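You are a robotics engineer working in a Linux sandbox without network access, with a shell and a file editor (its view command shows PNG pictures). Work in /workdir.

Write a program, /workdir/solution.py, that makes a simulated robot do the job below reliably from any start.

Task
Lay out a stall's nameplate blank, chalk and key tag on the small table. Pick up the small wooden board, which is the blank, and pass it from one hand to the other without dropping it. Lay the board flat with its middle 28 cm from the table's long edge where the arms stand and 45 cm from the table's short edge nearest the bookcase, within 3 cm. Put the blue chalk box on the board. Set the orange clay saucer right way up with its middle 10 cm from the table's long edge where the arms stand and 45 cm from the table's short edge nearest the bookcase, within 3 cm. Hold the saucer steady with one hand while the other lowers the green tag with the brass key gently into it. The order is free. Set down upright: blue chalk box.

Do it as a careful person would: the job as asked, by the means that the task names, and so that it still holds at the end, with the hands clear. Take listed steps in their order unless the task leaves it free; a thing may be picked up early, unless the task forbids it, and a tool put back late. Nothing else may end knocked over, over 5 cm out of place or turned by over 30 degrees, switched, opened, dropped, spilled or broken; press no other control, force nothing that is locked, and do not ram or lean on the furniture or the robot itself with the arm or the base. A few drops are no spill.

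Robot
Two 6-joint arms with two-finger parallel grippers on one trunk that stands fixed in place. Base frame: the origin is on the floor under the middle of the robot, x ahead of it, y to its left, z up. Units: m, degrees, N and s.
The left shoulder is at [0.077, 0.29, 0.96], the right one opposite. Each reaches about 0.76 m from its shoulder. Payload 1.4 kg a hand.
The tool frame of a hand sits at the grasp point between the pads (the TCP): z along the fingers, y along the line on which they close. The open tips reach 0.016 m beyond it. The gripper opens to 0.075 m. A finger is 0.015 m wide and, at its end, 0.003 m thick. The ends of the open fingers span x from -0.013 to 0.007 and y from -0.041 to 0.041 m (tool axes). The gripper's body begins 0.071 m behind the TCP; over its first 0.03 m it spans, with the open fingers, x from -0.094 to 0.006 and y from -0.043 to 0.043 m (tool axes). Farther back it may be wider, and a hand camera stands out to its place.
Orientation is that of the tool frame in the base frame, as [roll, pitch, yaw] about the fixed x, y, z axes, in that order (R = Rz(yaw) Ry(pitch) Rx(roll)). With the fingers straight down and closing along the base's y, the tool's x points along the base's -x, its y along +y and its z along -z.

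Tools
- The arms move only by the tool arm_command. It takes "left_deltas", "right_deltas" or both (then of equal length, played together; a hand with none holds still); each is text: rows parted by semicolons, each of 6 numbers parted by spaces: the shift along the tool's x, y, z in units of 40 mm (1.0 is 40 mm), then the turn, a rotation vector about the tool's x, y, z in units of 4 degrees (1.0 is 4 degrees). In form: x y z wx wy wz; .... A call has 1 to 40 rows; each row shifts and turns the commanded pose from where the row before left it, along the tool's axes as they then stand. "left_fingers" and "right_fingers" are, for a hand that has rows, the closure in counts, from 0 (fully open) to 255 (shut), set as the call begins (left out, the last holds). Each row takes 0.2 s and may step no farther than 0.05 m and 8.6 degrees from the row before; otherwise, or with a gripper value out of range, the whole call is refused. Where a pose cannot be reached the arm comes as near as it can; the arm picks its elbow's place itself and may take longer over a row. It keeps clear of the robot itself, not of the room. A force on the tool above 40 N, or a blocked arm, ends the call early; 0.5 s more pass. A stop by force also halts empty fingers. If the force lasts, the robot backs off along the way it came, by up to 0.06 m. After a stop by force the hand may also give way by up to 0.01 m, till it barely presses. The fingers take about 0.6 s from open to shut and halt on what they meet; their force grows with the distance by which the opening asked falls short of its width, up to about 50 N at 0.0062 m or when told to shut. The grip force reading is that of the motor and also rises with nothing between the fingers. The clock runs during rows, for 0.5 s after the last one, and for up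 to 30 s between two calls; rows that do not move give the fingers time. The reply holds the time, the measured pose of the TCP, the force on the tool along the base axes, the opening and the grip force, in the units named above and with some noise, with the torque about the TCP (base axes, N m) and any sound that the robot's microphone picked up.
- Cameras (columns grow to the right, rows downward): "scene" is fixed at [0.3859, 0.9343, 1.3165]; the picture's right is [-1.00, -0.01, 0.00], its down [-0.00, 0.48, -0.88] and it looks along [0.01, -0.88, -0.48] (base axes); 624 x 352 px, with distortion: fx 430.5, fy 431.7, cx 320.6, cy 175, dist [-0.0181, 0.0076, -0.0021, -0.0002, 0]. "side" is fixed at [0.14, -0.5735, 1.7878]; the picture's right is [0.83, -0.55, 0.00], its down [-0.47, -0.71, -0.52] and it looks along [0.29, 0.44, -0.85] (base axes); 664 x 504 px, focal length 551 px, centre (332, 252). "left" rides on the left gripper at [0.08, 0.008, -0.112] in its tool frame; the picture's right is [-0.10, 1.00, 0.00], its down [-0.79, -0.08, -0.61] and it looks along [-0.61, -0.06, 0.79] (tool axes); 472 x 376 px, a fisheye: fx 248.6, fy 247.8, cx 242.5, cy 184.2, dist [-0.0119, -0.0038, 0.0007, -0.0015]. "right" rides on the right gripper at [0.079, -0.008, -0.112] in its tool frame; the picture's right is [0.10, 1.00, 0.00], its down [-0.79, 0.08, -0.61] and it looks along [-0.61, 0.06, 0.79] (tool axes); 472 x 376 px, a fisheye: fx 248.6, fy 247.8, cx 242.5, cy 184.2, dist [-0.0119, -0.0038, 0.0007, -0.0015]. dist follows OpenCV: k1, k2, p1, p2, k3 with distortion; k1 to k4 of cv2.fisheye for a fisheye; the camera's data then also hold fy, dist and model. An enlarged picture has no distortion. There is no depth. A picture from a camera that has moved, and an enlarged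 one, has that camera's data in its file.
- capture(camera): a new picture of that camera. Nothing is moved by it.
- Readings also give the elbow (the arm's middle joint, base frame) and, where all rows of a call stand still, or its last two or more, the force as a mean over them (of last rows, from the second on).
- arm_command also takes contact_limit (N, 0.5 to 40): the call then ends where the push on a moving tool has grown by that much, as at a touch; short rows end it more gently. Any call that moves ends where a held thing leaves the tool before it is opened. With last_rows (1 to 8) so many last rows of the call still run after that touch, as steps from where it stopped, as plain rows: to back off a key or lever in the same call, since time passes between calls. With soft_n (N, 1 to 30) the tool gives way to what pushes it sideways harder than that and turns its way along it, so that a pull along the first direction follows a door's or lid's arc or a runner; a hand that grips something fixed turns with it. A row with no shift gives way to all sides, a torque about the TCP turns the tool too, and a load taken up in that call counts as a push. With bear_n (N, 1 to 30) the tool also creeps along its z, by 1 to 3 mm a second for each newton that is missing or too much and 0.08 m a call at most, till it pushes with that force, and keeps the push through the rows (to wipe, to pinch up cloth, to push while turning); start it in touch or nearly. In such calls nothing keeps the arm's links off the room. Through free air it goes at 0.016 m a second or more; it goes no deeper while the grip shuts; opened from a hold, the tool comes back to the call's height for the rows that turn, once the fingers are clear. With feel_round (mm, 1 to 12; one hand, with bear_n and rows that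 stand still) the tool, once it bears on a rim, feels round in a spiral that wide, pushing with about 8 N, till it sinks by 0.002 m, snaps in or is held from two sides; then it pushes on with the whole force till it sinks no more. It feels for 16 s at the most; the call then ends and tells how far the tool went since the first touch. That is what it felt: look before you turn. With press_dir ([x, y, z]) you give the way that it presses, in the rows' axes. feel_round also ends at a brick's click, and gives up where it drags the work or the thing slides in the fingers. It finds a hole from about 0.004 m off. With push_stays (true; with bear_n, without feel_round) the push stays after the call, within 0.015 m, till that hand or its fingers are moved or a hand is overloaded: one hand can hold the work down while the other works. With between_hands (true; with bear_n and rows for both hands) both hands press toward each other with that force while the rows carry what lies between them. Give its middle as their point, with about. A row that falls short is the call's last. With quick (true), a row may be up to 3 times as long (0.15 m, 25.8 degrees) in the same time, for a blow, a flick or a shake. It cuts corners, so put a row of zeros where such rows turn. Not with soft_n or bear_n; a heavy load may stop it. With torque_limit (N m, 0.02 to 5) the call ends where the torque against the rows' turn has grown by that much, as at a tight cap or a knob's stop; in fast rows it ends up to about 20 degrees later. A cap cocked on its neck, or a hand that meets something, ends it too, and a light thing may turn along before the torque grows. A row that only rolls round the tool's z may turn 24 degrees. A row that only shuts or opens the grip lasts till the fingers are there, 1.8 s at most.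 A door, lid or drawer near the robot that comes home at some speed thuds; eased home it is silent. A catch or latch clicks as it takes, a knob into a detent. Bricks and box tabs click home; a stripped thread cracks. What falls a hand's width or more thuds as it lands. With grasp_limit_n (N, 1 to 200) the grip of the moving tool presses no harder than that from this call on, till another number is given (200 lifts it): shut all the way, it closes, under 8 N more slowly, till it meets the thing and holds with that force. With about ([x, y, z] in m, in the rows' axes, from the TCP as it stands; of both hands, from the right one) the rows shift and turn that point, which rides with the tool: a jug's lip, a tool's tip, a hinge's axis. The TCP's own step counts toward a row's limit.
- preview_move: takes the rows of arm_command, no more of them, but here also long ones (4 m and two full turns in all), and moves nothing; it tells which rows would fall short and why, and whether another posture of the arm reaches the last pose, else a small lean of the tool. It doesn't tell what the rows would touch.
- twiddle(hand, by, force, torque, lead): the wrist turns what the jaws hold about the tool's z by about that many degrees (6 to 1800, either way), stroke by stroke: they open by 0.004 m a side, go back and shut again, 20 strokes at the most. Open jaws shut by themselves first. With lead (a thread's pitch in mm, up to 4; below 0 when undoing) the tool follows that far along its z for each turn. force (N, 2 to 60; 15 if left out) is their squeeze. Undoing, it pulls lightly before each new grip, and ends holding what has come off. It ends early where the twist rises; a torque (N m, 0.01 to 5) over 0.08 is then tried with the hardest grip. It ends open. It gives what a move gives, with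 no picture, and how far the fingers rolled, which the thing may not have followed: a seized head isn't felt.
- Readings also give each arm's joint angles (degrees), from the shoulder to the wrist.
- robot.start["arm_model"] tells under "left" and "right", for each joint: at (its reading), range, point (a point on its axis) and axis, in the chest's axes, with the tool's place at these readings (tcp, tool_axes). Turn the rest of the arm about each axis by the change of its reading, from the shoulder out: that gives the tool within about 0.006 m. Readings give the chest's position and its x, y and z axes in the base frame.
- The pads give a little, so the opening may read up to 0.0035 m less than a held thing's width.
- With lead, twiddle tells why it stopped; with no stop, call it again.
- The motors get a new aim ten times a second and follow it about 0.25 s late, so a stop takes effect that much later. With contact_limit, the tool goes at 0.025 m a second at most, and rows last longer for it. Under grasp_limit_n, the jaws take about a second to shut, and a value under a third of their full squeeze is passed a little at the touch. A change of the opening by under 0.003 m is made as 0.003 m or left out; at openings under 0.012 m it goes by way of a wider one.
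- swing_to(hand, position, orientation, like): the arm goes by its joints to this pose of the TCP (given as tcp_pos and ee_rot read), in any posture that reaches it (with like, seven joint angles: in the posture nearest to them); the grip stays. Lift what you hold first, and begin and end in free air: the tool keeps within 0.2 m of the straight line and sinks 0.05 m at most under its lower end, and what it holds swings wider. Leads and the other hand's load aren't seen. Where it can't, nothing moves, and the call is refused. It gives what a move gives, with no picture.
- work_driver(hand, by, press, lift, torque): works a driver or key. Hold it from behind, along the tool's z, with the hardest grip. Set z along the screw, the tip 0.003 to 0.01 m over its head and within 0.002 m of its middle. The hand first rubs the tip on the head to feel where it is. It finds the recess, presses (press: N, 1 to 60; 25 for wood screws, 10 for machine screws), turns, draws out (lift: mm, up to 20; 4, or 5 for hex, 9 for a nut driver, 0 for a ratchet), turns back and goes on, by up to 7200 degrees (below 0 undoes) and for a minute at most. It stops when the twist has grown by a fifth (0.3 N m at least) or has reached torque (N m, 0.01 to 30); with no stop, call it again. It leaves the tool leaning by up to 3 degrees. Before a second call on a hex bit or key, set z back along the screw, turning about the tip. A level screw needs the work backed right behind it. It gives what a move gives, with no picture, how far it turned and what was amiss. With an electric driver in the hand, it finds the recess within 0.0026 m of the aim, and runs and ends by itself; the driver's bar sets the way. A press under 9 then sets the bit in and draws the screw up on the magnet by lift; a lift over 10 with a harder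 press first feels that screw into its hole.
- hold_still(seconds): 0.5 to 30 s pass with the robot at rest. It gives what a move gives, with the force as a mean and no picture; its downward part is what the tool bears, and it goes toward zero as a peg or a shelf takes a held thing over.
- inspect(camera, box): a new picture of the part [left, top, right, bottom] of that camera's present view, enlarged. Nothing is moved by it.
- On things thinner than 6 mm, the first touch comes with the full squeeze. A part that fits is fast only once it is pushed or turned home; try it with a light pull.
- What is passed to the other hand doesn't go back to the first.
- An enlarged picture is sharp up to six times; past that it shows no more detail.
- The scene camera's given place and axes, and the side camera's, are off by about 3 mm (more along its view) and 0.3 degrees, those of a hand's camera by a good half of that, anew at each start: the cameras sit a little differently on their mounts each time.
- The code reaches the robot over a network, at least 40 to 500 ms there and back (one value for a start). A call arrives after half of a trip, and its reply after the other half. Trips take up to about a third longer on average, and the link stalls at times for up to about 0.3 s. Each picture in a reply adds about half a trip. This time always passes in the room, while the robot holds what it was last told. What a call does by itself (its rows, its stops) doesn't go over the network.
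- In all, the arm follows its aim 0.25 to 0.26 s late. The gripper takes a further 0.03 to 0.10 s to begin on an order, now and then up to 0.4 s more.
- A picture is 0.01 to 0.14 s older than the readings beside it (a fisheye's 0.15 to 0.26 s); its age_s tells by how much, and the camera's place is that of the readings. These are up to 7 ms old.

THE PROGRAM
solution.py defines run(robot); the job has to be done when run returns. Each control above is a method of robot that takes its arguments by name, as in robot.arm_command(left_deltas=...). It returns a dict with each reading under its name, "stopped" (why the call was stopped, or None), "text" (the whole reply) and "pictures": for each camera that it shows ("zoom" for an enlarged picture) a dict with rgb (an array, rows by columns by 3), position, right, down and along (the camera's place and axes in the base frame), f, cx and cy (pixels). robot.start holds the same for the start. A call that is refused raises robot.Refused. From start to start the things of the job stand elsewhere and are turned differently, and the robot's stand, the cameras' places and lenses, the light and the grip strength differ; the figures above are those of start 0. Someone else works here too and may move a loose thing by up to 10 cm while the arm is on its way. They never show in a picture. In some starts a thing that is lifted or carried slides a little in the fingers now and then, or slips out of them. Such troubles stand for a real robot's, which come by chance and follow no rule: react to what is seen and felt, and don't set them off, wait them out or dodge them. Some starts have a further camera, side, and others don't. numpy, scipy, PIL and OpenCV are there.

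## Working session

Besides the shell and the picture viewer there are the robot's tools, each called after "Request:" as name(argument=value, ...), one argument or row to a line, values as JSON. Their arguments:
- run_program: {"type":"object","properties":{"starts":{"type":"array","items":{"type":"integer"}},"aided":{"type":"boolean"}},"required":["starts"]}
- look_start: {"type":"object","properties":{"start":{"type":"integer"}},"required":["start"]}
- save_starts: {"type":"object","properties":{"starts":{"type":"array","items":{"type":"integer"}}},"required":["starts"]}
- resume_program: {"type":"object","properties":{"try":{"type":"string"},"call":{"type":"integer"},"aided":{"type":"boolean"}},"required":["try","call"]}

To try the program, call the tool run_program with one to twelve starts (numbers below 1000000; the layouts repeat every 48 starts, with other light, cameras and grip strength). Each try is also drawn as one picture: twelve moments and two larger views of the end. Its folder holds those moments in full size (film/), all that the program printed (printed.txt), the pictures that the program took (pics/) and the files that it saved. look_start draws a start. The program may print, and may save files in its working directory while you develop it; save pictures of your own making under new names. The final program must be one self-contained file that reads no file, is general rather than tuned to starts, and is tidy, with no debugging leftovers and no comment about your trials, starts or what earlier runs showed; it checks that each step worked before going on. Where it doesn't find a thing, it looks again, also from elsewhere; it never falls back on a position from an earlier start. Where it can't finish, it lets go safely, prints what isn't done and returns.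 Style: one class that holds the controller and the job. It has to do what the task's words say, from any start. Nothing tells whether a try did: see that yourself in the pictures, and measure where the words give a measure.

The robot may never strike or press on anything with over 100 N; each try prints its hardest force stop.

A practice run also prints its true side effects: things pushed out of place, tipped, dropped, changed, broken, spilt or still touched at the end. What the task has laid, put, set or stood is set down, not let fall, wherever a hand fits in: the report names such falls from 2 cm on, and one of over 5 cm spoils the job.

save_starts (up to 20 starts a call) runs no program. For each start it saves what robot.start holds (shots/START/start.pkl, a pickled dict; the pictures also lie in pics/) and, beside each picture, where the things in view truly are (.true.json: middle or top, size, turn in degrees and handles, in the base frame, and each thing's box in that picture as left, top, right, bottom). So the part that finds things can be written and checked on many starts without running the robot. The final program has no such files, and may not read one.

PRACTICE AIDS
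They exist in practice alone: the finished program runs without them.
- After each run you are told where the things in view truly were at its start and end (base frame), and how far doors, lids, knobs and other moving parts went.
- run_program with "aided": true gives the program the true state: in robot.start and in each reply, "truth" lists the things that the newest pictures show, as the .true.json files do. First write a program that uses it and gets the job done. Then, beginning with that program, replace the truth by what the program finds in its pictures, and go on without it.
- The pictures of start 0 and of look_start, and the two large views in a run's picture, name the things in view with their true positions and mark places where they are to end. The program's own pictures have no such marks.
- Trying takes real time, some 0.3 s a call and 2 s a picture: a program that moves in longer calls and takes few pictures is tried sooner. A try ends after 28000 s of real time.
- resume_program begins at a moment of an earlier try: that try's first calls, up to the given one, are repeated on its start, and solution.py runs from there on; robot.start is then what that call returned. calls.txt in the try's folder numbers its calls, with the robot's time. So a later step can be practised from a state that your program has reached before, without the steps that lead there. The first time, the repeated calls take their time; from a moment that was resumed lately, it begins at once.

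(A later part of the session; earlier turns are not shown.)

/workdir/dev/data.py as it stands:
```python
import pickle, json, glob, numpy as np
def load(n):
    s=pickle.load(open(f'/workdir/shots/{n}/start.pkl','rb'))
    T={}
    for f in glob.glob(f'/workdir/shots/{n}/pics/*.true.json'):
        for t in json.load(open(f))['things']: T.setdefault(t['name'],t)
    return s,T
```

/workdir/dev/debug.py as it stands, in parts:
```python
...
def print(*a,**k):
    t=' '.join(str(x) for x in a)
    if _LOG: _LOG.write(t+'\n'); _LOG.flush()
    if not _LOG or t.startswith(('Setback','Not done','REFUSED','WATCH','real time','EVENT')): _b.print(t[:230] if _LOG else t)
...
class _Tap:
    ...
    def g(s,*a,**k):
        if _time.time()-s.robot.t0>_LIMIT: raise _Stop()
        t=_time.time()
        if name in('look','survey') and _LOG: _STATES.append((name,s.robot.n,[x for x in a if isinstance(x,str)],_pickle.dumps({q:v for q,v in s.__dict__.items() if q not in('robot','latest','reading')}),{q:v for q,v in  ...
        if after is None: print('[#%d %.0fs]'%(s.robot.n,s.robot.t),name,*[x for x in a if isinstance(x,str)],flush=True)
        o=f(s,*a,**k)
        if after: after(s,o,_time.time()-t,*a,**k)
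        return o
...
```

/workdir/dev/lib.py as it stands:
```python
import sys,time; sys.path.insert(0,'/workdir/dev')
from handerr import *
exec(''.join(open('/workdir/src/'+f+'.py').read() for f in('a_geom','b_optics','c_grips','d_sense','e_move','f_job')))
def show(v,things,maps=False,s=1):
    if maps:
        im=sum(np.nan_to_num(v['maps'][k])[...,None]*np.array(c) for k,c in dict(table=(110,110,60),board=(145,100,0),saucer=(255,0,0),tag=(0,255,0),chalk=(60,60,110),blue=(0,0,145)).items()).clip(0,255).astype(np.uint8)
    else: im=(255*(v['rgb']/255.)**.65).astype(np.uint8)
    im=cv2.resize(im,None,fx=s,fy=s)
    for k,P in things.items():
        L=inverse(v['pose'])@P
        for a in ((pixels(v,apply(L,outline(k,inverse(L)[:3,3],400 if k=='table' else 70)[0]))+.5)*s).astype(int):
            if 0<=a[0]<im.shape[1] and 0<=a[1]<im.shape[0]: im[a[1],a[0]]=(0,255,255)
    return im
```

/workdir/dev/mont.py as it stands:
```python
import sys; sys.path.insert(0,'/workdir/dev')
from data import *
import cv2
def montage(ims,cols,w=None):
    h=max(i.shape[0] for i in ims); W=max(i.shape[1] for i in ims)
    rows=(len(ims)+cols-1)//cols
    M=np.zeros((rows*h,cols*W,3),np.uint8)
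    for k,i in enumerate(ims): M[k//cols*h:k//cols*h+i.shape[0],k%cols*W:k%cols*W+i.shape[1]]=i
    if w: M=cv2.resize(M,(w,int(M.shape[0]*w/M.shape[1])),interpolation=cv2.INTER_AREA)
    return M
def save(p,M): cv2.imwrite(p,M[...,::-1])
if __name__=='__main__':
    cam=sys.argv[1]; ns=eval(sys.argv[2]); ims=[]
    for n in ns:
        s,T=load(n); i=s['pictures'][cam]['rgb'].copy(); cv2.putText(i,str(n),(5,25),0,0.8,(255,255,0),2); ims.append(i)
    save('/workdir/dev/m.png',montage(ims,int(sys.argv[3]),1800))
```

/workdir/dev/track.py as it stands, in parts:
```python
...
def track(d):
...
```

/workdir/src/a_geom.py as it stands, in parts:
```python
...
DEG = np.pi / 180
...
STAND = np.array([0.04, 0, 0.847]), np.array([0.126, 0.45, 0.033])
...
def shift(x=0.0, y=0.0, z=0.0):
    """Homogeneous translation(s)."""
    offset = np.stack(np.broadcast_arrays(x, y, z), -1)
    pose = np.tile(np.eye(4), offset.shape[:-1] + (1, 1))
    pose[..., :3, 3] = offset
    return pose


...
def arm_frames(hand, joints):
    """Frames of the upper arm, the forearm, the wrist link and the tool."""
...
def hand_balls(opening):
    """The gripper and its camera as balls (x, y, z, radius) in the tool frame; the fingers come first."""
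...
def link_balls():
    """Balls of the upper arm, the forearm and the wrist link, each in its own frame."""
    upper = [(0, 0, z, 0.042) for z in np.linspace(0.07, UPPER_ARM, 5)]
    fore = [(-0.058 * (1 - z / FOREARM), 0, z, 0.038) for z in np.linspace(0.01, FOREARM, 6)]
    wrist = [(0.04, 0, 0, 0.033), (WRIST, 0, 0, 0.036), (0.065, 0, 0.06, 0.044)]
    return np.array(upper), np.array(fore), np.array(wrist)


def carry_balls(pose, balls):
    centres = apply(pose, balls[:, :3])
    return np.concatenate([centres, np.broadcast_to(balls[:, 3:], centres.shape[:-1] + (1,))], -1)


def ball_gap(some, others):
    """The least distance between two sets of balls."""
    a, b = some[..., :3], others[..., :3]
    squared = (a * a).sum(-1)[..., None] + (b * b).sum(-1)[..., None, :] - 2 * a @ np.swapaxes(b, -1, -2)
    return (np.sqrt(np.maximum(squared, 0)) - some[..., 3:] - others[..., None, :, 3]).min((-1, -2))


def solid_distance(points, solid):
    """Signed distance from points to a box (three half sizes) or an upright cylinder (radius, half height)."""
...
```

View /workdir/dev/m.png

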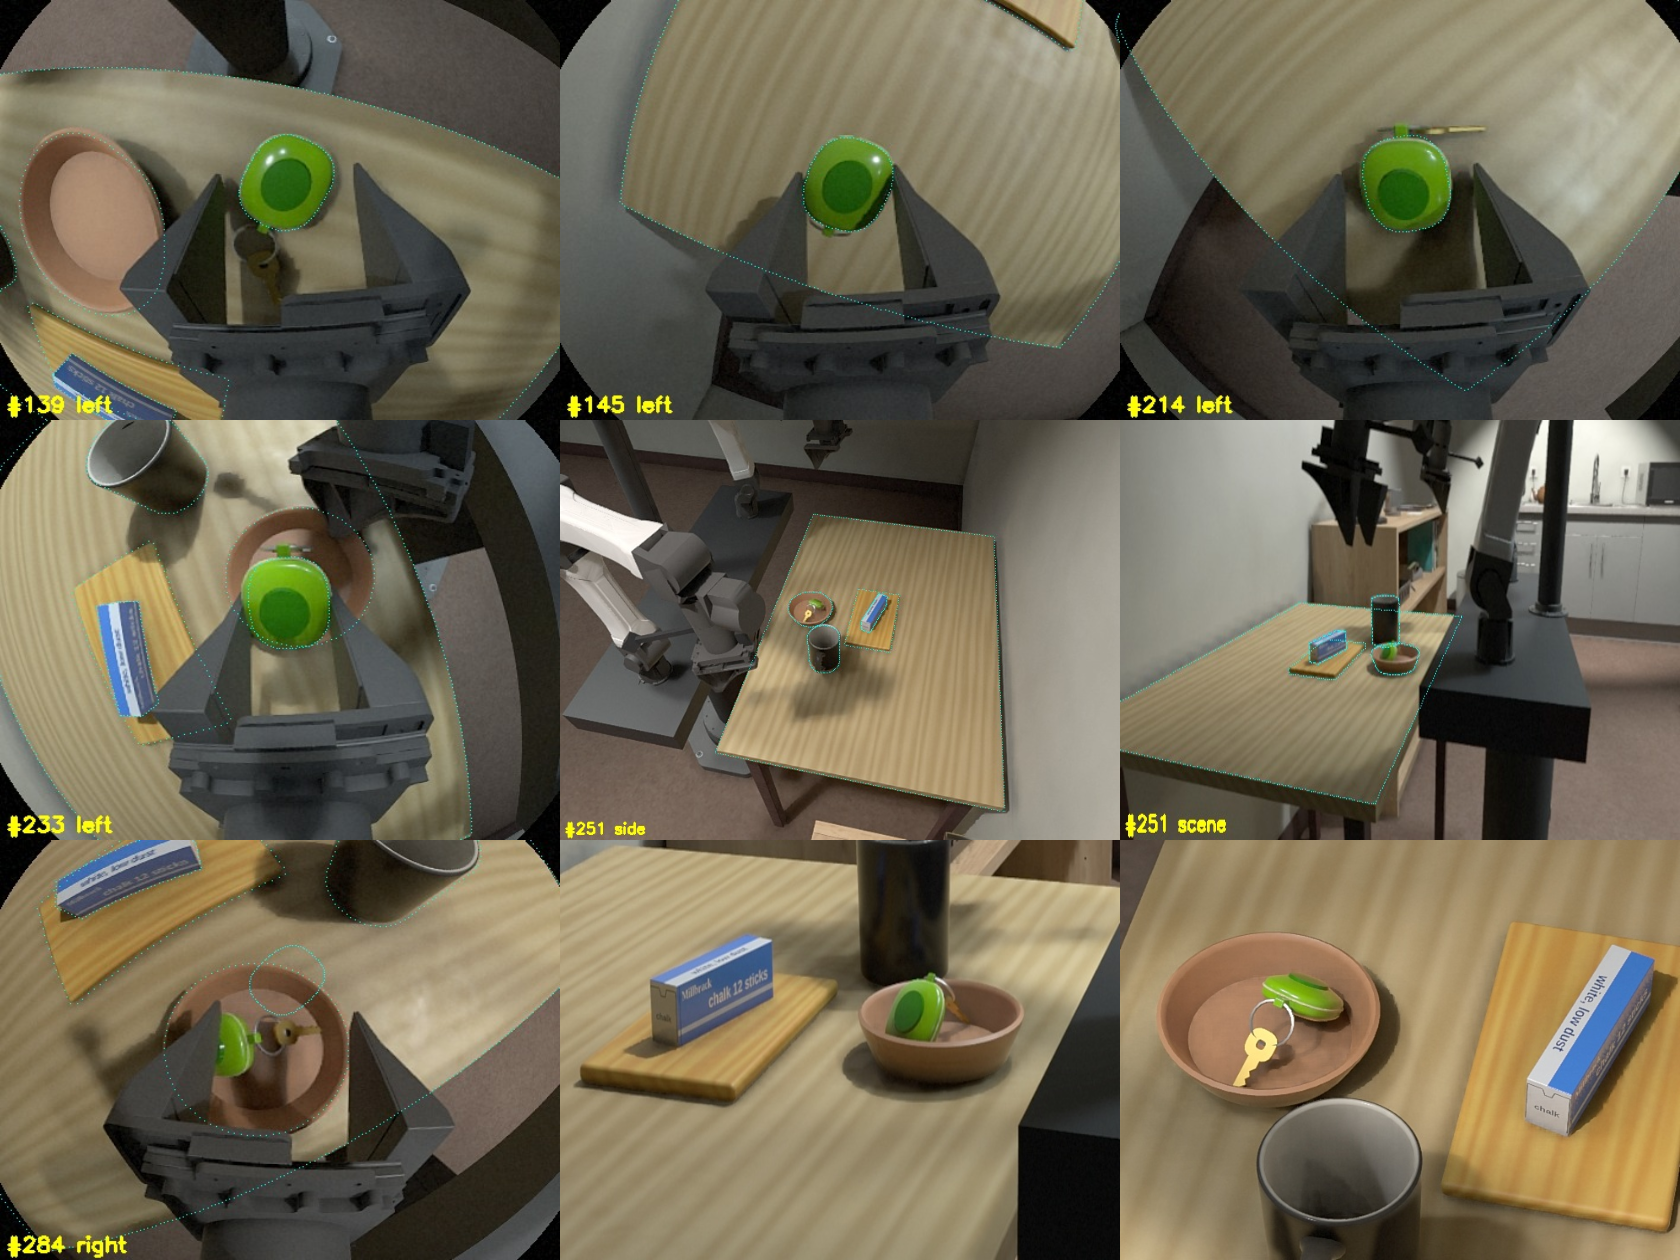

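```bash
cd /workdir/runs; f(){ grep -v "None False" 013_start$1/log.txt | sed -E 's/err \[[^]]*\]//; s/table \[[^;]*;//; s/ tilt 0//g' | grep -B$3 -A$4 -m${5:-1} -E "$2" | cut -c1-210; echo; }; f 619 EVENT 7 3 3; f 579 Setback 12 12; f 584 EVENT 8 5; f 603 EVENT 14 14
```

```text
   #58 look right board True  w 10.6 [502   3 806] yaw 91 tilt 15 inhand [-9.3  1.8  2.2  0.2 -0.6 -0.2]
   #69 survey 6s  board [498  -1 745] yaw 87; mug [ 392 -164  788] yaw 180; saucer [459 186 754] yaw 0; chalk [ 283 -210  758] yaw -10; tag [308 232 747] yaw 105 handle 7
[#69 82s] place_chalk
   plan 7.21 right skip ((),) (0.7s)
   plan 7.21 right skip ({'tag', 'saucer'},) (0.6s)
[#69 82s] close_on right chalk
   #72 look right chalk True  w 47.6 [ 280 -209  758] yaw -9 
EVENT #73 {'right hand out of reach, approached as far as the arm can': "row 4 (row 4: the arm would meet the robot's body; short by 0.005 m and 0.0 degrees)"}
Setback: the right arm was stopped: too near the robot itself
[#73 92s] recover
[#74 94s] let_go right
   #82 survey 8s  board [499  -1 745] yaw 87; mug [ 392 -164  788] yaw 180; saucer [459 186 754] yaw 0; chalk [ 282 -210  758] yaw -10; tag [308 232 747] yaw 105 handle 8
[#82 104s] place_chalk
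   plan 8.38 right skip ((),) (0.8s)
   plan 8.38 right skip ({'tag', 'saucer'},) (0.7s)
[#82 104s] close_on right chalk
   #85 look right chalk True  w 47.6 [ 280 -210  758] yaw -9 
EVENT #86 {'right hand out of reach, approached as far as the arm can': "row 4 (row 4: the arm would meet the robot's body; short by 0.006 m and 0.0 degrees)"}
Setback: the right arm was stopped: too near the robot itself
[#86 114s] recover
[#87 116s] let_go right
   #95 survey 6s  board [499  -1 745] yaw 87; mug [ 392 -164  788] yaw 180; saucer [459 186 754] yaw 0; chalk [ 282 -210  758] yaw -10; tag [308 232 747] yaw 105 handle 7
[#95 126s] place_chalk
   plan 9.86 right skip ((),) (1.4s)
   plan 9.86 right skip ({'tag', 'saucer'},) (1.1s)
[#95 126s] close_on right chalk
   #98 look right chalk True  w 47.6 [ 281 -209  758] yaw -10 
EVENT #99 {'right hand out of reach, approached as far as the arm can': "row 2 (row 2: the arm would meet the robot's body; short by 0.005 m and 0.0 degrees)"}
Setback: the right arm was stopped: too near the robot itself
[#99 136s] recover
[#100 138s] let_go right

   #114 look left saucer True  w 5.4 [304 -54 802] yaw 75 tilt 3 inhand [-1.8  0.1 -0.9  0.6 -1.5 -0.5]
[#119 174s] let_go left
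   #126 survey 7s  board [490 -54 746] yaw -91; mug [ 512 -214  788] yaw 1; saucer [301 -50 754] yaw 75; chalk [491 -44 769] yaw 102; tag [413 152 747] yaw -49 handle 5
[#126 181s] place_tag
   plan 0.73 left skip ((),) (10.8s)
[#126 181s] close_on left tag
   #129 look left tag True  w 67.2 [414 152 747] yaw -53 
   #133 settle left over [-17.6   4.5  -5.7   1.2   4.3  -0.1] [-2.1, 0.5, 1.7]
   #134 look left tag True  w 67.2 [412 155 747] yaw -55 
   #138 settle left over [-23.8   6.9   2.8   1.4   6.3   0.2] [0.9, -0.9, -2.5]
   #139 look left tag True  w 67.2 [412 155 747] yaw -56 
   #142 settle left over [-31.2   7.8   3.6   2.2   7.9  -0.1] [0.6, -0.4, -2.1]
Setback: the left hand did not get to the tag
[#142 212s] recover
[#143 214s] let_go left
   #152 survey 8s  board [490 -54 746] yaw -91; mug [ 512 -214  788] yaw 1; saucer [301 -49 754] yaw 75; chalk [491 -43 769] yaw 103; tag [412 155 747] yaw -56 handle 5
[#152 223s] place_tag
   plan 2.15 left skip ((),) (21.5s)
[#152 223s] close_on left tag
   #155 look left tag True  w 67.2 [413 152 747] yaw -56 
   #157 look left tag True  w 67.2 [412 152 747] yaw -55 
   #159 look left tag True  w 67.2 [410 154 747] yaw -54 
   #160 shut left 0.0408 18.8 [-1.7, 0.8, 2.0] [-18.  33. 118.  12. -17.  34.]
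   #162 look left tag True  w 40.8 [410 153 838] yaw -55 tilt 4 inhand [ 1.3 -0.5  1.   0.2  3.4 -0.1]
   plan 0.38 left skip ((),) (0.8s)

   #122 look left tag True  w 68.2 [404 243 747] yaw -41 
   #123 shut left 0.0409 17.9 [-1.9, -1.7, 0.9] [ -5.  25. 137.  -9. -16.  37.]
   #125 look left tag True  w 40.9 [401 245 839] yaw -41 tilt 14 inhand [ 2.5 -1.5 -0.7  0.3 -2.2  1.7]
   plan inf  skip ((),) (0.1s)
[#125 216s] put_aside tag
[#125 216s] set_down left
   #127 look left tag True  w 40.9 [290 417 843] yaw 90 tilt 15 inhand [ 0.8 -2.1 -1.5  0.  -2.   1.1]
[#130 232s] let_go left
EVENT #131 {'stopped': 'stopped in row 1 (left hand): the force on the tool passed its limit at 40 N (the readings are from after the stop); the commanded pose is now the measured one'}
   #138 survey 8s  board [490  50 746] yaw -90; mug [ 543 -113  788] yaw 1; saucer [311  51 754] yaw 45; chalk [489  41 769] yaw 76; tag [291 422 747] yaw 90 handle 5
[#138 243s] place_tag
   plan 0.52 left skip ((),) (16.6s)
[#138 243s] close_on left tag
   #141 look left tag True  w 68.2 [293 418 747] yaw 93 

   #149 look left tag True  w 44.2 [594 371 844] yaw 91 tilt 15 inhand [ 2.8 -1.2  0.2  0.5 -1.6  0.8]
[#154 260s] let_go left
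   #161 survey 9s  board [541   4 746] yaw -0; mug [ 541 -160  788] yaw -0; saucer [362  -5 754] yaw 120; chalk [542   6 769] yaw 0; tag [591 376 747] yaw 90 handle 9
[#161 269s] place_tag
   plan 2.25 left skip ((),) (1.5s)
[#161 269s] close_on left tag
   #164 look left tag True  w 68.8 [594 380 747] yaw 93 
   #166 look left tag True  w 68.8 [595 381 747] yaw 94 
   #169 look left tag True  w 68.8 [597 381 747] yaw 95 
   #173 shut left 0.0438 19.3 [-0.3, 0.8, 0.8] [  1.  75.  37.  63.  31. -69.]
   #175 look left tag True  w 43.8 [580 378 822] yaw 93 tilt 23 inhand [-3.7 -1.6 -3.3  0.2 -0.3  1.5]
   plan inf  skip ((),) (0.5s)
[#175 295s] put_aside tag
[#175 295s] set_down left
EVENT #176 {'stopped': 'stopped in row 23 (left hand): the arm was blocked; the commanded pose is now the measured one'}
Setback: the left arm was stopped: stopped in row 23 (left hand): the arm was blocked; the commanded pose is now the measured one
[#176 302s] recover
   #181 survey 5s  board [541   3 746] yaw 1; mug [ 541 -160  788] yaw -0; saucer [361  -7 754] yaw 120; chalk [542   5 769] yaw -0; tag [328 321 835] yaw 90 tilt 2 handle 9
[#181 305s] place_tag
   plan inf  skip ((),) (0.5s)
[#181 305s] put_aside tag
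[#181 305s] set_down left
   #183 look left tag True  w 43.8 [338 375 840] yaw -45 tilt 2 inhand [-3.6 -2.3 -3.   0.5  0.9  1.5]
[#185 320s] let_go left
   #192 survey 7s  board [541   3 746] yaw -0; mug [ 541 -160  788] yaw -0; saucer [361  -4 754] yaw 120; chalk [542   6 769] yaw 1; tag [344 376 747] yaw -45 handle 6
[#192 327s] place_tag
   plan 0.73 left skip ((),) (19.6s)
[#192 327s] close_on left tag
   #195 look left tag True  w 68.5 [351 372 747] yaw -42 
```

```bash
cd /workdir/dev; cat guard.py; cat track.py
```

```text
from track import *
import re
b=link_balls()
def parts(h,q,w):
    F=arm_frames(h,q); return [carry_balls(p,x) for p,x in zip(F,b+(hand_balls(w),))]
ALL=[]
for d in sorted(glob.glob('/workdir/runs/0[01]*_start*')):
    try: S,L=pickle.load(open(d+'/log.pkl','rb')); R=track(d)
    except Exception as e: continue
    bad=False
    for r in R:
        o=L[r['n']-1][2]; ev=[v for k,v in o.items() if 'reach' in k]
        if ev:
            q=r['q']; h=r['h']; P=parts(h,q,r['w']); B=np.concatenate(P); T=arm_frames(h,q)[3]
            print(d[-11:],r['n'],h,ev[0][-75:-25],(q/DEG).round(),'tcp',T[:3,3].round(3),'self %.3f'%ball_gap(B[14:],B[:9]),'cam-fore %.3f'%ball_gap(B[-4:],B[5:11]),'wr-fore %.3f'%ball_gap(B[13:14],B[5:9]),'stand %.3f'%(solid_distance(B[5:,:3],(shift(0.04, 0, 0.847), np.array([0.123, 0.45, 0.03])))-B[5:,3]).min(),'aim',(r['Q'][-1]/DEG).round() if not bad else '')
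            bad=True
        ALL.append((r['h'],r['q'],bool(ev)))
        if not bad: ALL+=[(r['h'],q,False) for q in r['Q']]
pickle.dump(ALL,open('/tmp/allq.pkl','wb')); print(len(ALL))
from lib import *
import glob
np.set_printoptions(precision=2)
def track(d):
    S,L=pickle.load(open(d+'/log.pkl','rb')); T={h:tool(S,h) for h in HANDS}; out=[]; prev={h:arm_joints(h,T[h]) for h in HANDS}
    for n,(k,a,o) in enumerate(L):
        if k=='swing_to': T[a['hand']]=frame(Rotation.from_euler('xyz',a['orientation'],degrees=True).as_matrix(),a['position'])
        if k!='arm_command': continue
        for h in HANDS:
            if h+'_deltas' not in a: continue
            Q=[arm_joints(h,T[h])]
            for row in a[h+'_deltas'].split(';'):
                v=np.array(row.split(),float); T[h]=T[h]@nudged(np.eye(4),np.r_[v[:3]*.04,v[3:]*4*DEG]); Q.append(arm_joints(h,T[h]))
            if o['stopped']: T[h]=tool(o,h)
            q=arm_joints(h,tool(o,h)); out.append(dict(n=n+1,h=h,Q=np.array(Q),q=q,dq=q-prev[h],F=np.array(o[h+'_force']),M=np.array(o[h+'_torque']),w=o[h+'_width'],ff=o[h+'_finger_force'],miss=between(tool(o,h),T[h]))); prev[h]=q
    return out
if __name__=='__main__':
    for d in glob.glob('/workdir/runs/'+sys.argv[1]):
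        for r in track(d)[int(sys.argv[2]):int(sys.argv[3])]:
            Q=r['Q']; print(r['n'],r['h'][0],len(Q)-1,'last',((Q[-1]-Q[max(-4,-len(Q))])/DEG).round(1),'aim-q',(Q[-1]-r['q'])/DEG,'F',r['F'],'ff',r['ff'],'miss',(r['miss'][:3]*1000).round(1))
```

```bash
cd /workdir/dev; export OMP_NUM_THREADS=1; cat > t1.py <<'E'
from track import *
np.set_printoptions(precision=1)
b=link_balls()
def parts(h,q,w):
    F=arm_frames(h,q); return np.concatenate([carry_balls(p,x) for p,x in zip(F,b+(hand_balls(w),))])
for d,lo,hi in eval(sys.argv[1]):
    print(d); S,L=pickle.load(open(glob.glob('/workdir/runs/'+d)[0]+'/log.pkl','rb'))
    for r in track(glob.glob('/workdir/runs/'+d)[0]):
        if lo<=r['n']<=hi:
            B=parts(r['h'],r['q'],r['w']); g=solid_distance(B[:,:3],(shift(*STAND[0]),STAND[1]))-B[:,3]; o=L[r['n']-1][2]
            print(r['n'],r['h'][0],len(r['Q'])-1,'q',r['q']/DEG,'aim-q',(r['Q'][-1]-r['q'])/DEG,'F',r['F'],'w %.0f'%(r['w']*1000),'stand %d %.0f'%(g.argmin(),g.min()*1000),'self %.0f'%(1000*ball_gap(B[14:],B[:9])),[v[-60:] for k,v in o.items() if 'reach' in k] or '')
E
python3 t1.py "[('013*619',70,73),('013*619',84,86),('013*619',97,99),('013*619',110,118),('013*579',43,47),('013*579',119,133),('013*584',126,133),('013*603',172,176)]"
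```

```text
013*619
70 r 1 q [-14.6 -13.3 105.9  73.4   0.  -27.8] aim-q [-0.6 -0.4  0.5  0.   0.3 -0.5] F [3.6 0.8 1.3] w 48 stand 0 106 self 84 
71 r 23 q [  40.9   -7.   147.5   33.4   -8.2 -108.4] aim-q [-0.1  0.5  0.4 -0.7 -0.2 -0.6] F [ 1.  -0.6  0.5] w 48 stand 41 0 self 121 
73 r 6 q [  41.6   -4.3  149.3   29.    -7.7 -108.3] aim-q [-0.1  2.3  1.7 -3.8  0.8 -0.7] F [-3.4 -3.1 -0.2] w 48 stand 41 -5 self 123 ["uld meet the robot's body; short by 0.005 m and 0.0 degrees)"]
013*619
84 r 23 q [  41.5   -6.5  147.5   33.    -8.2 -107.7] aim-q [-0.  -0.   0.4 -0.2 -0.1 -0.7] F [-0.6 -1.6  3.5] w 48 stand 41 -2 self 121 
86 r 6 q [  41.8   -4.5  149.2   29.2   -7.9 -108.2] aim-q [-0.3  2.6  1.8 -4.1  0.8 -0.7] F [-0.1  0.6  2.2] w 48 stand 41 -5 self 123 ["uld meet the robot's body; short by 0.006 m and 0.0 degrees)"]
013*619
97 r 23 q [  46.9   -4.5  148.9   28.3  -15.8 -102.3] aim-q [-0.1  0.2  0.5 -0.5 -0.4 -0.9] F [ 1.2 -1.8  3.7] w 48 stand 41 -3 self 122 
99 r 6 q [  46.8   -4.3  149.3   27.7  -15.8 -102.4] aim-q [-1.6  4.9  2.8 -8.   0.8 -2.9] F [-1.2 -1.6  2.2] w 48 stand 41 -4 self 123 ["uld meet the robot's body; short by 0.005 m and 0.0 degrees)"]
013*619
110 r 23 q [ 50.4  -0.3 150.2  22.2 -23.9 -99.3] aim-q [ 0.2  0.2  0.2 -0.2 -0.3 -0.5] F [1.2 0.5 3.2] w 48 stand 62 -2 self 124 
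112 r 6 q [  48.5    4.9  152.2   13.7  -23.4 -102.4] aim-q [-0.4  0.   0.6 -0.4  0.5 -0.6] F [-1.9  0.6  3.1] w 48 stand 62 5 self 126 
114 r 8 q [  43.9   14.   154.3    0.7  -22.7 -107.2] aim-q [-0.   0.7  0.  -0.3  0.1  0.2] F [-1.6 -1.7  3.4] w 48 stand 62 17 self 128 
116 r 6 q [  43.8   14.1  154.4    0.4  -22.9 -107.3] aim-q [ 0.   0.6 -0.1 -0.1  0.3  0.3] F [-1.2 -0.2  2. ] w 26 stand 62 17 self 128 
117 r 8 q [  43.4    2.6  152.    14.   -22.6 -107.8] aim-q [ 0.2 -0.6 -0.6  0.4 -0.2  0.2] F [-0.4  1.2 -5.3] w 26 stand 62 18 self 126 
013*579
44 r 6 q [ 14.6  42.3 115.3 -72.6  61.  -92.5] aim-q [ 0.3  0.3 -0.1  0.9 -0.5 -0.2] F [-1.4 -1.6  0.8] w 11 stand 0 90 self 83 
45 l 3 q [ -9.4  45.9 104.7 -55.5 -66.9 -89.6] aim-q [ 0.2 -1.5  0.1 -3.4 -0.2 -0.3] F [ 0.1  0.4 -0.5] w 60 stand 0 87 self 66 ['that pose from this posture; short by 0.0 m and 4.0 degrees)']
46 l 8 q [ -2.2  40.4 110.5 -48.2 -74.  -85.5] aim-q [ 0.3  1.4  1.  -9.8 -0.5 -2.8] F [ 4.7 -0.8 -2.5] w 60 stand 0 91 self 57 
47 l 22 q [13.  -7.5 96.6 81.   2.2 26.7] aim-q [ 2.2 -6.2  9.1 -7.6 -1.9  1.6] F [ 2.  -0.5 -1.3] w 60 stand 0 107 self 81 
013*579
119 l 6 q [-35.4  45.3  96.7  37.  -26.3 -22.1] aim-q [ 0.2  1.8  1.1 -6.2  0.7  0.1] F [-0.4  0.2  2.4] w 5 stand 68 65 self 117 
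120 l 3 q [-35.4  45.4  96.8  36.7 -26.8 -22.2] aim-q [ 0.2  1.8  0.9 -5.9  1.2  0.2] F [ 0.3 -0.4  1.7] w 27 stand 68 64 self 117 
121 l 8 q [-31.7  39.   91.7  54.3 -28.3 -18.2] aim-q [ 0.  -1.1  2.4 -6.3  1.1  0.1] F [ 0.2 -1.4 -2.5] w 27 stand 0 92 self 105 
122 l 13 q [13.1 -7.6 96.4 80.8  2.2 26.6] aim-q [ 2.  -6.1 10.  -7.4 -1.8  1.7] F [2.9 0.  2.7] w 27 stand 0 107 self 81 
127 l 1 q [13.1 -7.5 96.3 81.5  2.3 26.5] aim-q [ 2.1 -6.2 10.  -8.1 -1.9  1.8] F [ 1.6  0.9 -0.2] w 67 stand 0 107 self 80 
128 l 14 q [-13.1  15.5 127.9  17.  -19.8  30.4] aim-q [-0.1  2.2  3.2 -9.  -0.2  0.5] F [1.3 0.5 2.1] w 67 stand 68 99 self 126 
130 l 7 q [-13.5  21.5 126.3  13.9 -22.2  34. ] aim-q [-0.2  2.3  2.1 -8.2 -0.1  0.7] F [-0.9  0.8  2.2] w 67 stand 0 103 self 126 
131 l 2 q [-13.5  22.3 128.1  12.7 -22.1  34.7] aim-q [-0.2  2.9  1.7 -8.3  0.4  0.3] F [-3.   1.   2.8] w 67 stand 0 103 self 127 
132 l 2 q [-13.5  23.  128.3  11.5 -22.1  34.5] aim-q [-0.3  3.   1.7 -8.4  0.5 -0.1] F [0.  1.4 2.3] w 67 stand 0 102 self 127 
133 l 2 q [-13.6  23.3 128.2  10.5 -21.9  34.5] aim-q [-0.2  2.8  1.7 -8.8  0.4 -0.3] F [-2.1  0.5  1.7] w 67 stand 0 102 self 127 
013*584
126 l 33 q [  3.2   0.1 140.5  35.5  47.  -80. ] aim-q [-0.1  0.1 -0.4  0.5  0.8 -0.8] F [ 5.  -1.4 -1.9] w 41 stand 35 75 self 113 
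128 l 12 q [ 14.5  13.9 146.5  10.5  32.3 -67.1] aim-q [ 0.   1.1 -0.4  0.2 -1.4 -0.3] F [ 0.4 -0.3  3.2] w 41 stand 49 70 self 125 
129 l 2 q [ 14.6  14.7 145.5  11.8  30.4 -67.8] aim-q [-0.1  0.7 -0.2 -0.1 -0.6 -0.5] F [1.3 0.2 0.9] w 41 stand 49 72 self 125 
130 l 6 q [ 14.3  16.6 146.5   7.9  31.6 -67.4] aim-q [-0.   2.1  0.3 -1.2 -0.6 -0.6] F [-3.3 -0.7 12.6] w 40 stand 49 72 self 126 
131 l 3 q [ 14.4  16.7 146.4   7.7  31.6 -67.5] aim-q [-0.   2.   0.4 -1.  -0.6 -0.5] F [ 1.  -1.6  2.2] w 59 stand 49 64 self 126 
132 l 3 q [ 14.3  16.7 146.4   7.7  31.5 -67.5] aim-q [ 0.1  0.   0.  -0.   0.   0. ] F [-1.2  0.1  0.7] w 62 stand 49 63 self 126 
133 l 10 q [  7.2   4.8 143.   27.4  32.2 -76. ] aim-q [-0.3 -0.7 -0.6  0.4  0.7 -0.1] F [ 0.5  0.5 -2.7] w 62 stand 49 62 self 120 
013*603
172 l 2 q [  1.4  75.5  36.3  63.8  30.7 -69.5] aim-q [ 0.   0.3  0.1  0.  -0.5  0.1] F [ 1.7 -0.3  1.2] w 69 stand 0 56 self 96 
173 l 6 q [  1.4  75.1  37.2  63.2  30.6 -69.4] aim-q [-0.   0.7 -0.8  0.7 -0.4 -0. ] F [-0.3  0.8  0.8] w 44 stand 0 56 self 97 
174 l 14 q [  1.4  75.2  22.3  83.9  30.4 -69.2] aim-q [-0.1  2.9 -5.4  3.4 -0.1 -0.2] F [ 5.9  0.3 -0.8] w 44 stand 0 56 self 75 
176 l 23 q [  5.4  13.9 122.7  48.2   6.8 -64.9] aim-q [ 0.3 -0.6 -2.  -0.7 -0.5  0.3] F [-4.3 -1.1 -1.5] w 44 stand 0 106 self 112 
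```

```bash
cd /workdir/runs; g(){ grep -v "None False" 013_start$1/log.txt | sed -E 's/err \[[^]]*\]//; s/table \[[^;]*;//; s/ tilt 0//g' | cut -c1-170; }; g 603 | sed -n '3,12p;/#1[34][0-9] /,/#149/p' | head -42; g 621 | sed -n '/place_tag/,$p' | grep -E "plan|shut|inhand|Setb"; g 580 | sed -n '/place_tag/,$p' | grep -E "plan|shut|inhand|Setb"; grep -h "tag True.*inhand" 013*/log.txt | sed -E 's/.*tilt ([0-9]+).*/\1/' | tr '\n' ' '
```

```text
[#8 8s] pass_board
   plan 7.01 left skip ((),) (0.3s)
   plan 3.11 left skip ({'chalk', 'saucer', 'tag'},) (0.5s)
[#8 8s] close_on left board
   #13 look left board True  w 60.2 [ 540 -159  840] yaw 0 
   #17 look left board True  w 60.2 [ 540 -159  840] yaw -0 
   #21 settle left over [ 1.7  1.8 -3.4  0.2  0.2  0.7] [4.4, -1.1, -3.7]
   #24 look left board True  w 60.2 [ 541 -159  840] yaw -1 
   #27 shut left 0.0106 50.3 [-2.1, 2.0, 1.9] [-27.  86.  54. -47. -65.  91.]
   #31 look left board True  w 10.6 [ 537 -159  872] yaw -1 tilt 1 inhand [-0.4 -3.1 -1.4 -0.4  1.4  0.1]
   #136 survey 9s  board [542   4 746] yaw -0; mug [ 541 -160  788] yaw -0; saucer [361  -4 754] yaw 120; chalk [542   6 769] yaw -0; tag [499 106 747] yaw -3 handle 6
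[#136 219s] place_tag
   plan 3.43 left skip ((),) (8.8s)
[#136 219s] close_on left tag
   #139 look left tag True  w 67.8 [502 108 747] yaw -8 
   #141 look left tag True  w 67.8 [501 109 747] yaw -11 
   #143 look left tag True  w 67.8 [500 109 747] yaw -13 
   #145 shut left 0.0448 18.6 [-0.7, 0.4, 2.8] [-22.  45.  99.   7.  -6.   9.]
   #147 look left tag True  w 44.2 [498 110 836] yaw -14 tilt 13 inhand [ 4.7 -1.2  0.7  0.4 -2.8  0.8]
   plan inf  skip ((),) (0.1s)
[#147 245s] put_aside tag
[#147 245s] set_down left
   #149 look left tag True  w 44.2 [594 371 844] yaw 91 tilt 15 inhand [ 2.8 -1.2  0.2  0.5 -1.6  0.8]
   plan 0.51 left skip ((),) (19.7s)
Setback: the tag is not where it was
   plan 1.81 left skip ((),) (32.1s)
   #149 shut left 0.0406 18.6 [0.5, -0.7, 4.6] [-24.  60.  68.  60.  -4. -19.]
   #151 look left tag True  w 40.6 [419 110 843] yaw 178 tilt 7 inhand [ 1.1 -0.8  3.7  0.5 -0.7 -0. ]
   plan inf  skip ((),) (0.6s)
   #153 look left tag True  w 40.6 [542 371 846] yaw 90 tilt 1 inhand [ 2.2 -1.1  3.6  0.8 -1.8  0. ]
   plan 0.59 left skip ((),) (18.6s)
   #178 shut left 0.0406 18.6 [-2.7, -0.6, 5.1] [-5. 72. 51. 64. 24. 78.]
   #180 look left tag True  w 40.6 [534 370 830] yaw 102 tilt 3 inhand [-3.7 -1.6  2.1  1.   1.1 -3.8]
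   plan 0.30 left skip ((),) (0.1s)
   #189 shut right 0.0071 13.0 [0.9, -0.5, 1.6] [ 27.  41. 107.  22.  21.  33.]
   #192 look left tag True  w 40.6 [366  13 844] yaw -103 tilt 2 inhand [-6.  -1.1  4.4  0.6  2.7 -6.1]
   plan 8.19 left skip ((),) (1.8s)
   #129 shut left 0.0462 18.2 [-1.0, 0.8, 2.5] [-34.  35. 118.  -2.  -3.  -0.]
   #131 look left tag True  w 46.2 [399  50 839] yaw -8 tilt 12 inhand [ 1.4 -1.2  1.5  0.6  4.4  1.9]
   plan inf  skip ((),) (0.2s)
   #133 look left tag True  w 46.2 [338 267 845] yaw -44 tilt 11 inhand [ 0.9 -1.3  0.4  0.9  1.1  1. ]
   plan 0.83 left skip ((),) (8.0s)
Setback: the tag is not where it was
   plan 0.85 left skip ((),) (14.6s)
   #168 shut left 0.0411 18.6 [0.7, 2.0, 9.1] [  7.  34. 115.  40. -25. 103.]
   #170 look left tag True  w 41.1 [376 297 839] yaw -97 tilt 1 inhand [ 0.7 -1.1  0.3  0.1 -0.4  0.7]
   plan 0.62 left skip ((),) (0.2s)
   #180 shut right 0.0063 13.6 [0.7, -0.3, -0.4] [ 20.  35. 122.  22.  32.  30.]
   #182 look left tag True  w 41.1 [312 -39 843] yaw -77 tilt 3 inhand [ 1.2 -1.7 -0.1 -0.5 -2.9  2.6]
4 8 12 11 1 3 14 15 0 0 1 0 3 2 1 3 1 1 1 1 13 15 23 2 18 8 4 1 7 2 0 1 7 1 3 2 1 1 3 1 
```

```bash
cd /workdir/dev; python3 - <<'E'
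from mont import *
import cv2,glob
F=['584/ov_122_left.jpg','584/ov_125_left.jpg','584/ov_127_left.jpg','603/ov_169_left.jpg','603/ov_175_left.jpg','603/ov_183_left.jpg']
save('m.png',montage([cv2.imread('/workdir/runs/013_start'+f)[...,::-1] for f in F],3))
E
```

```text
(no output)
```

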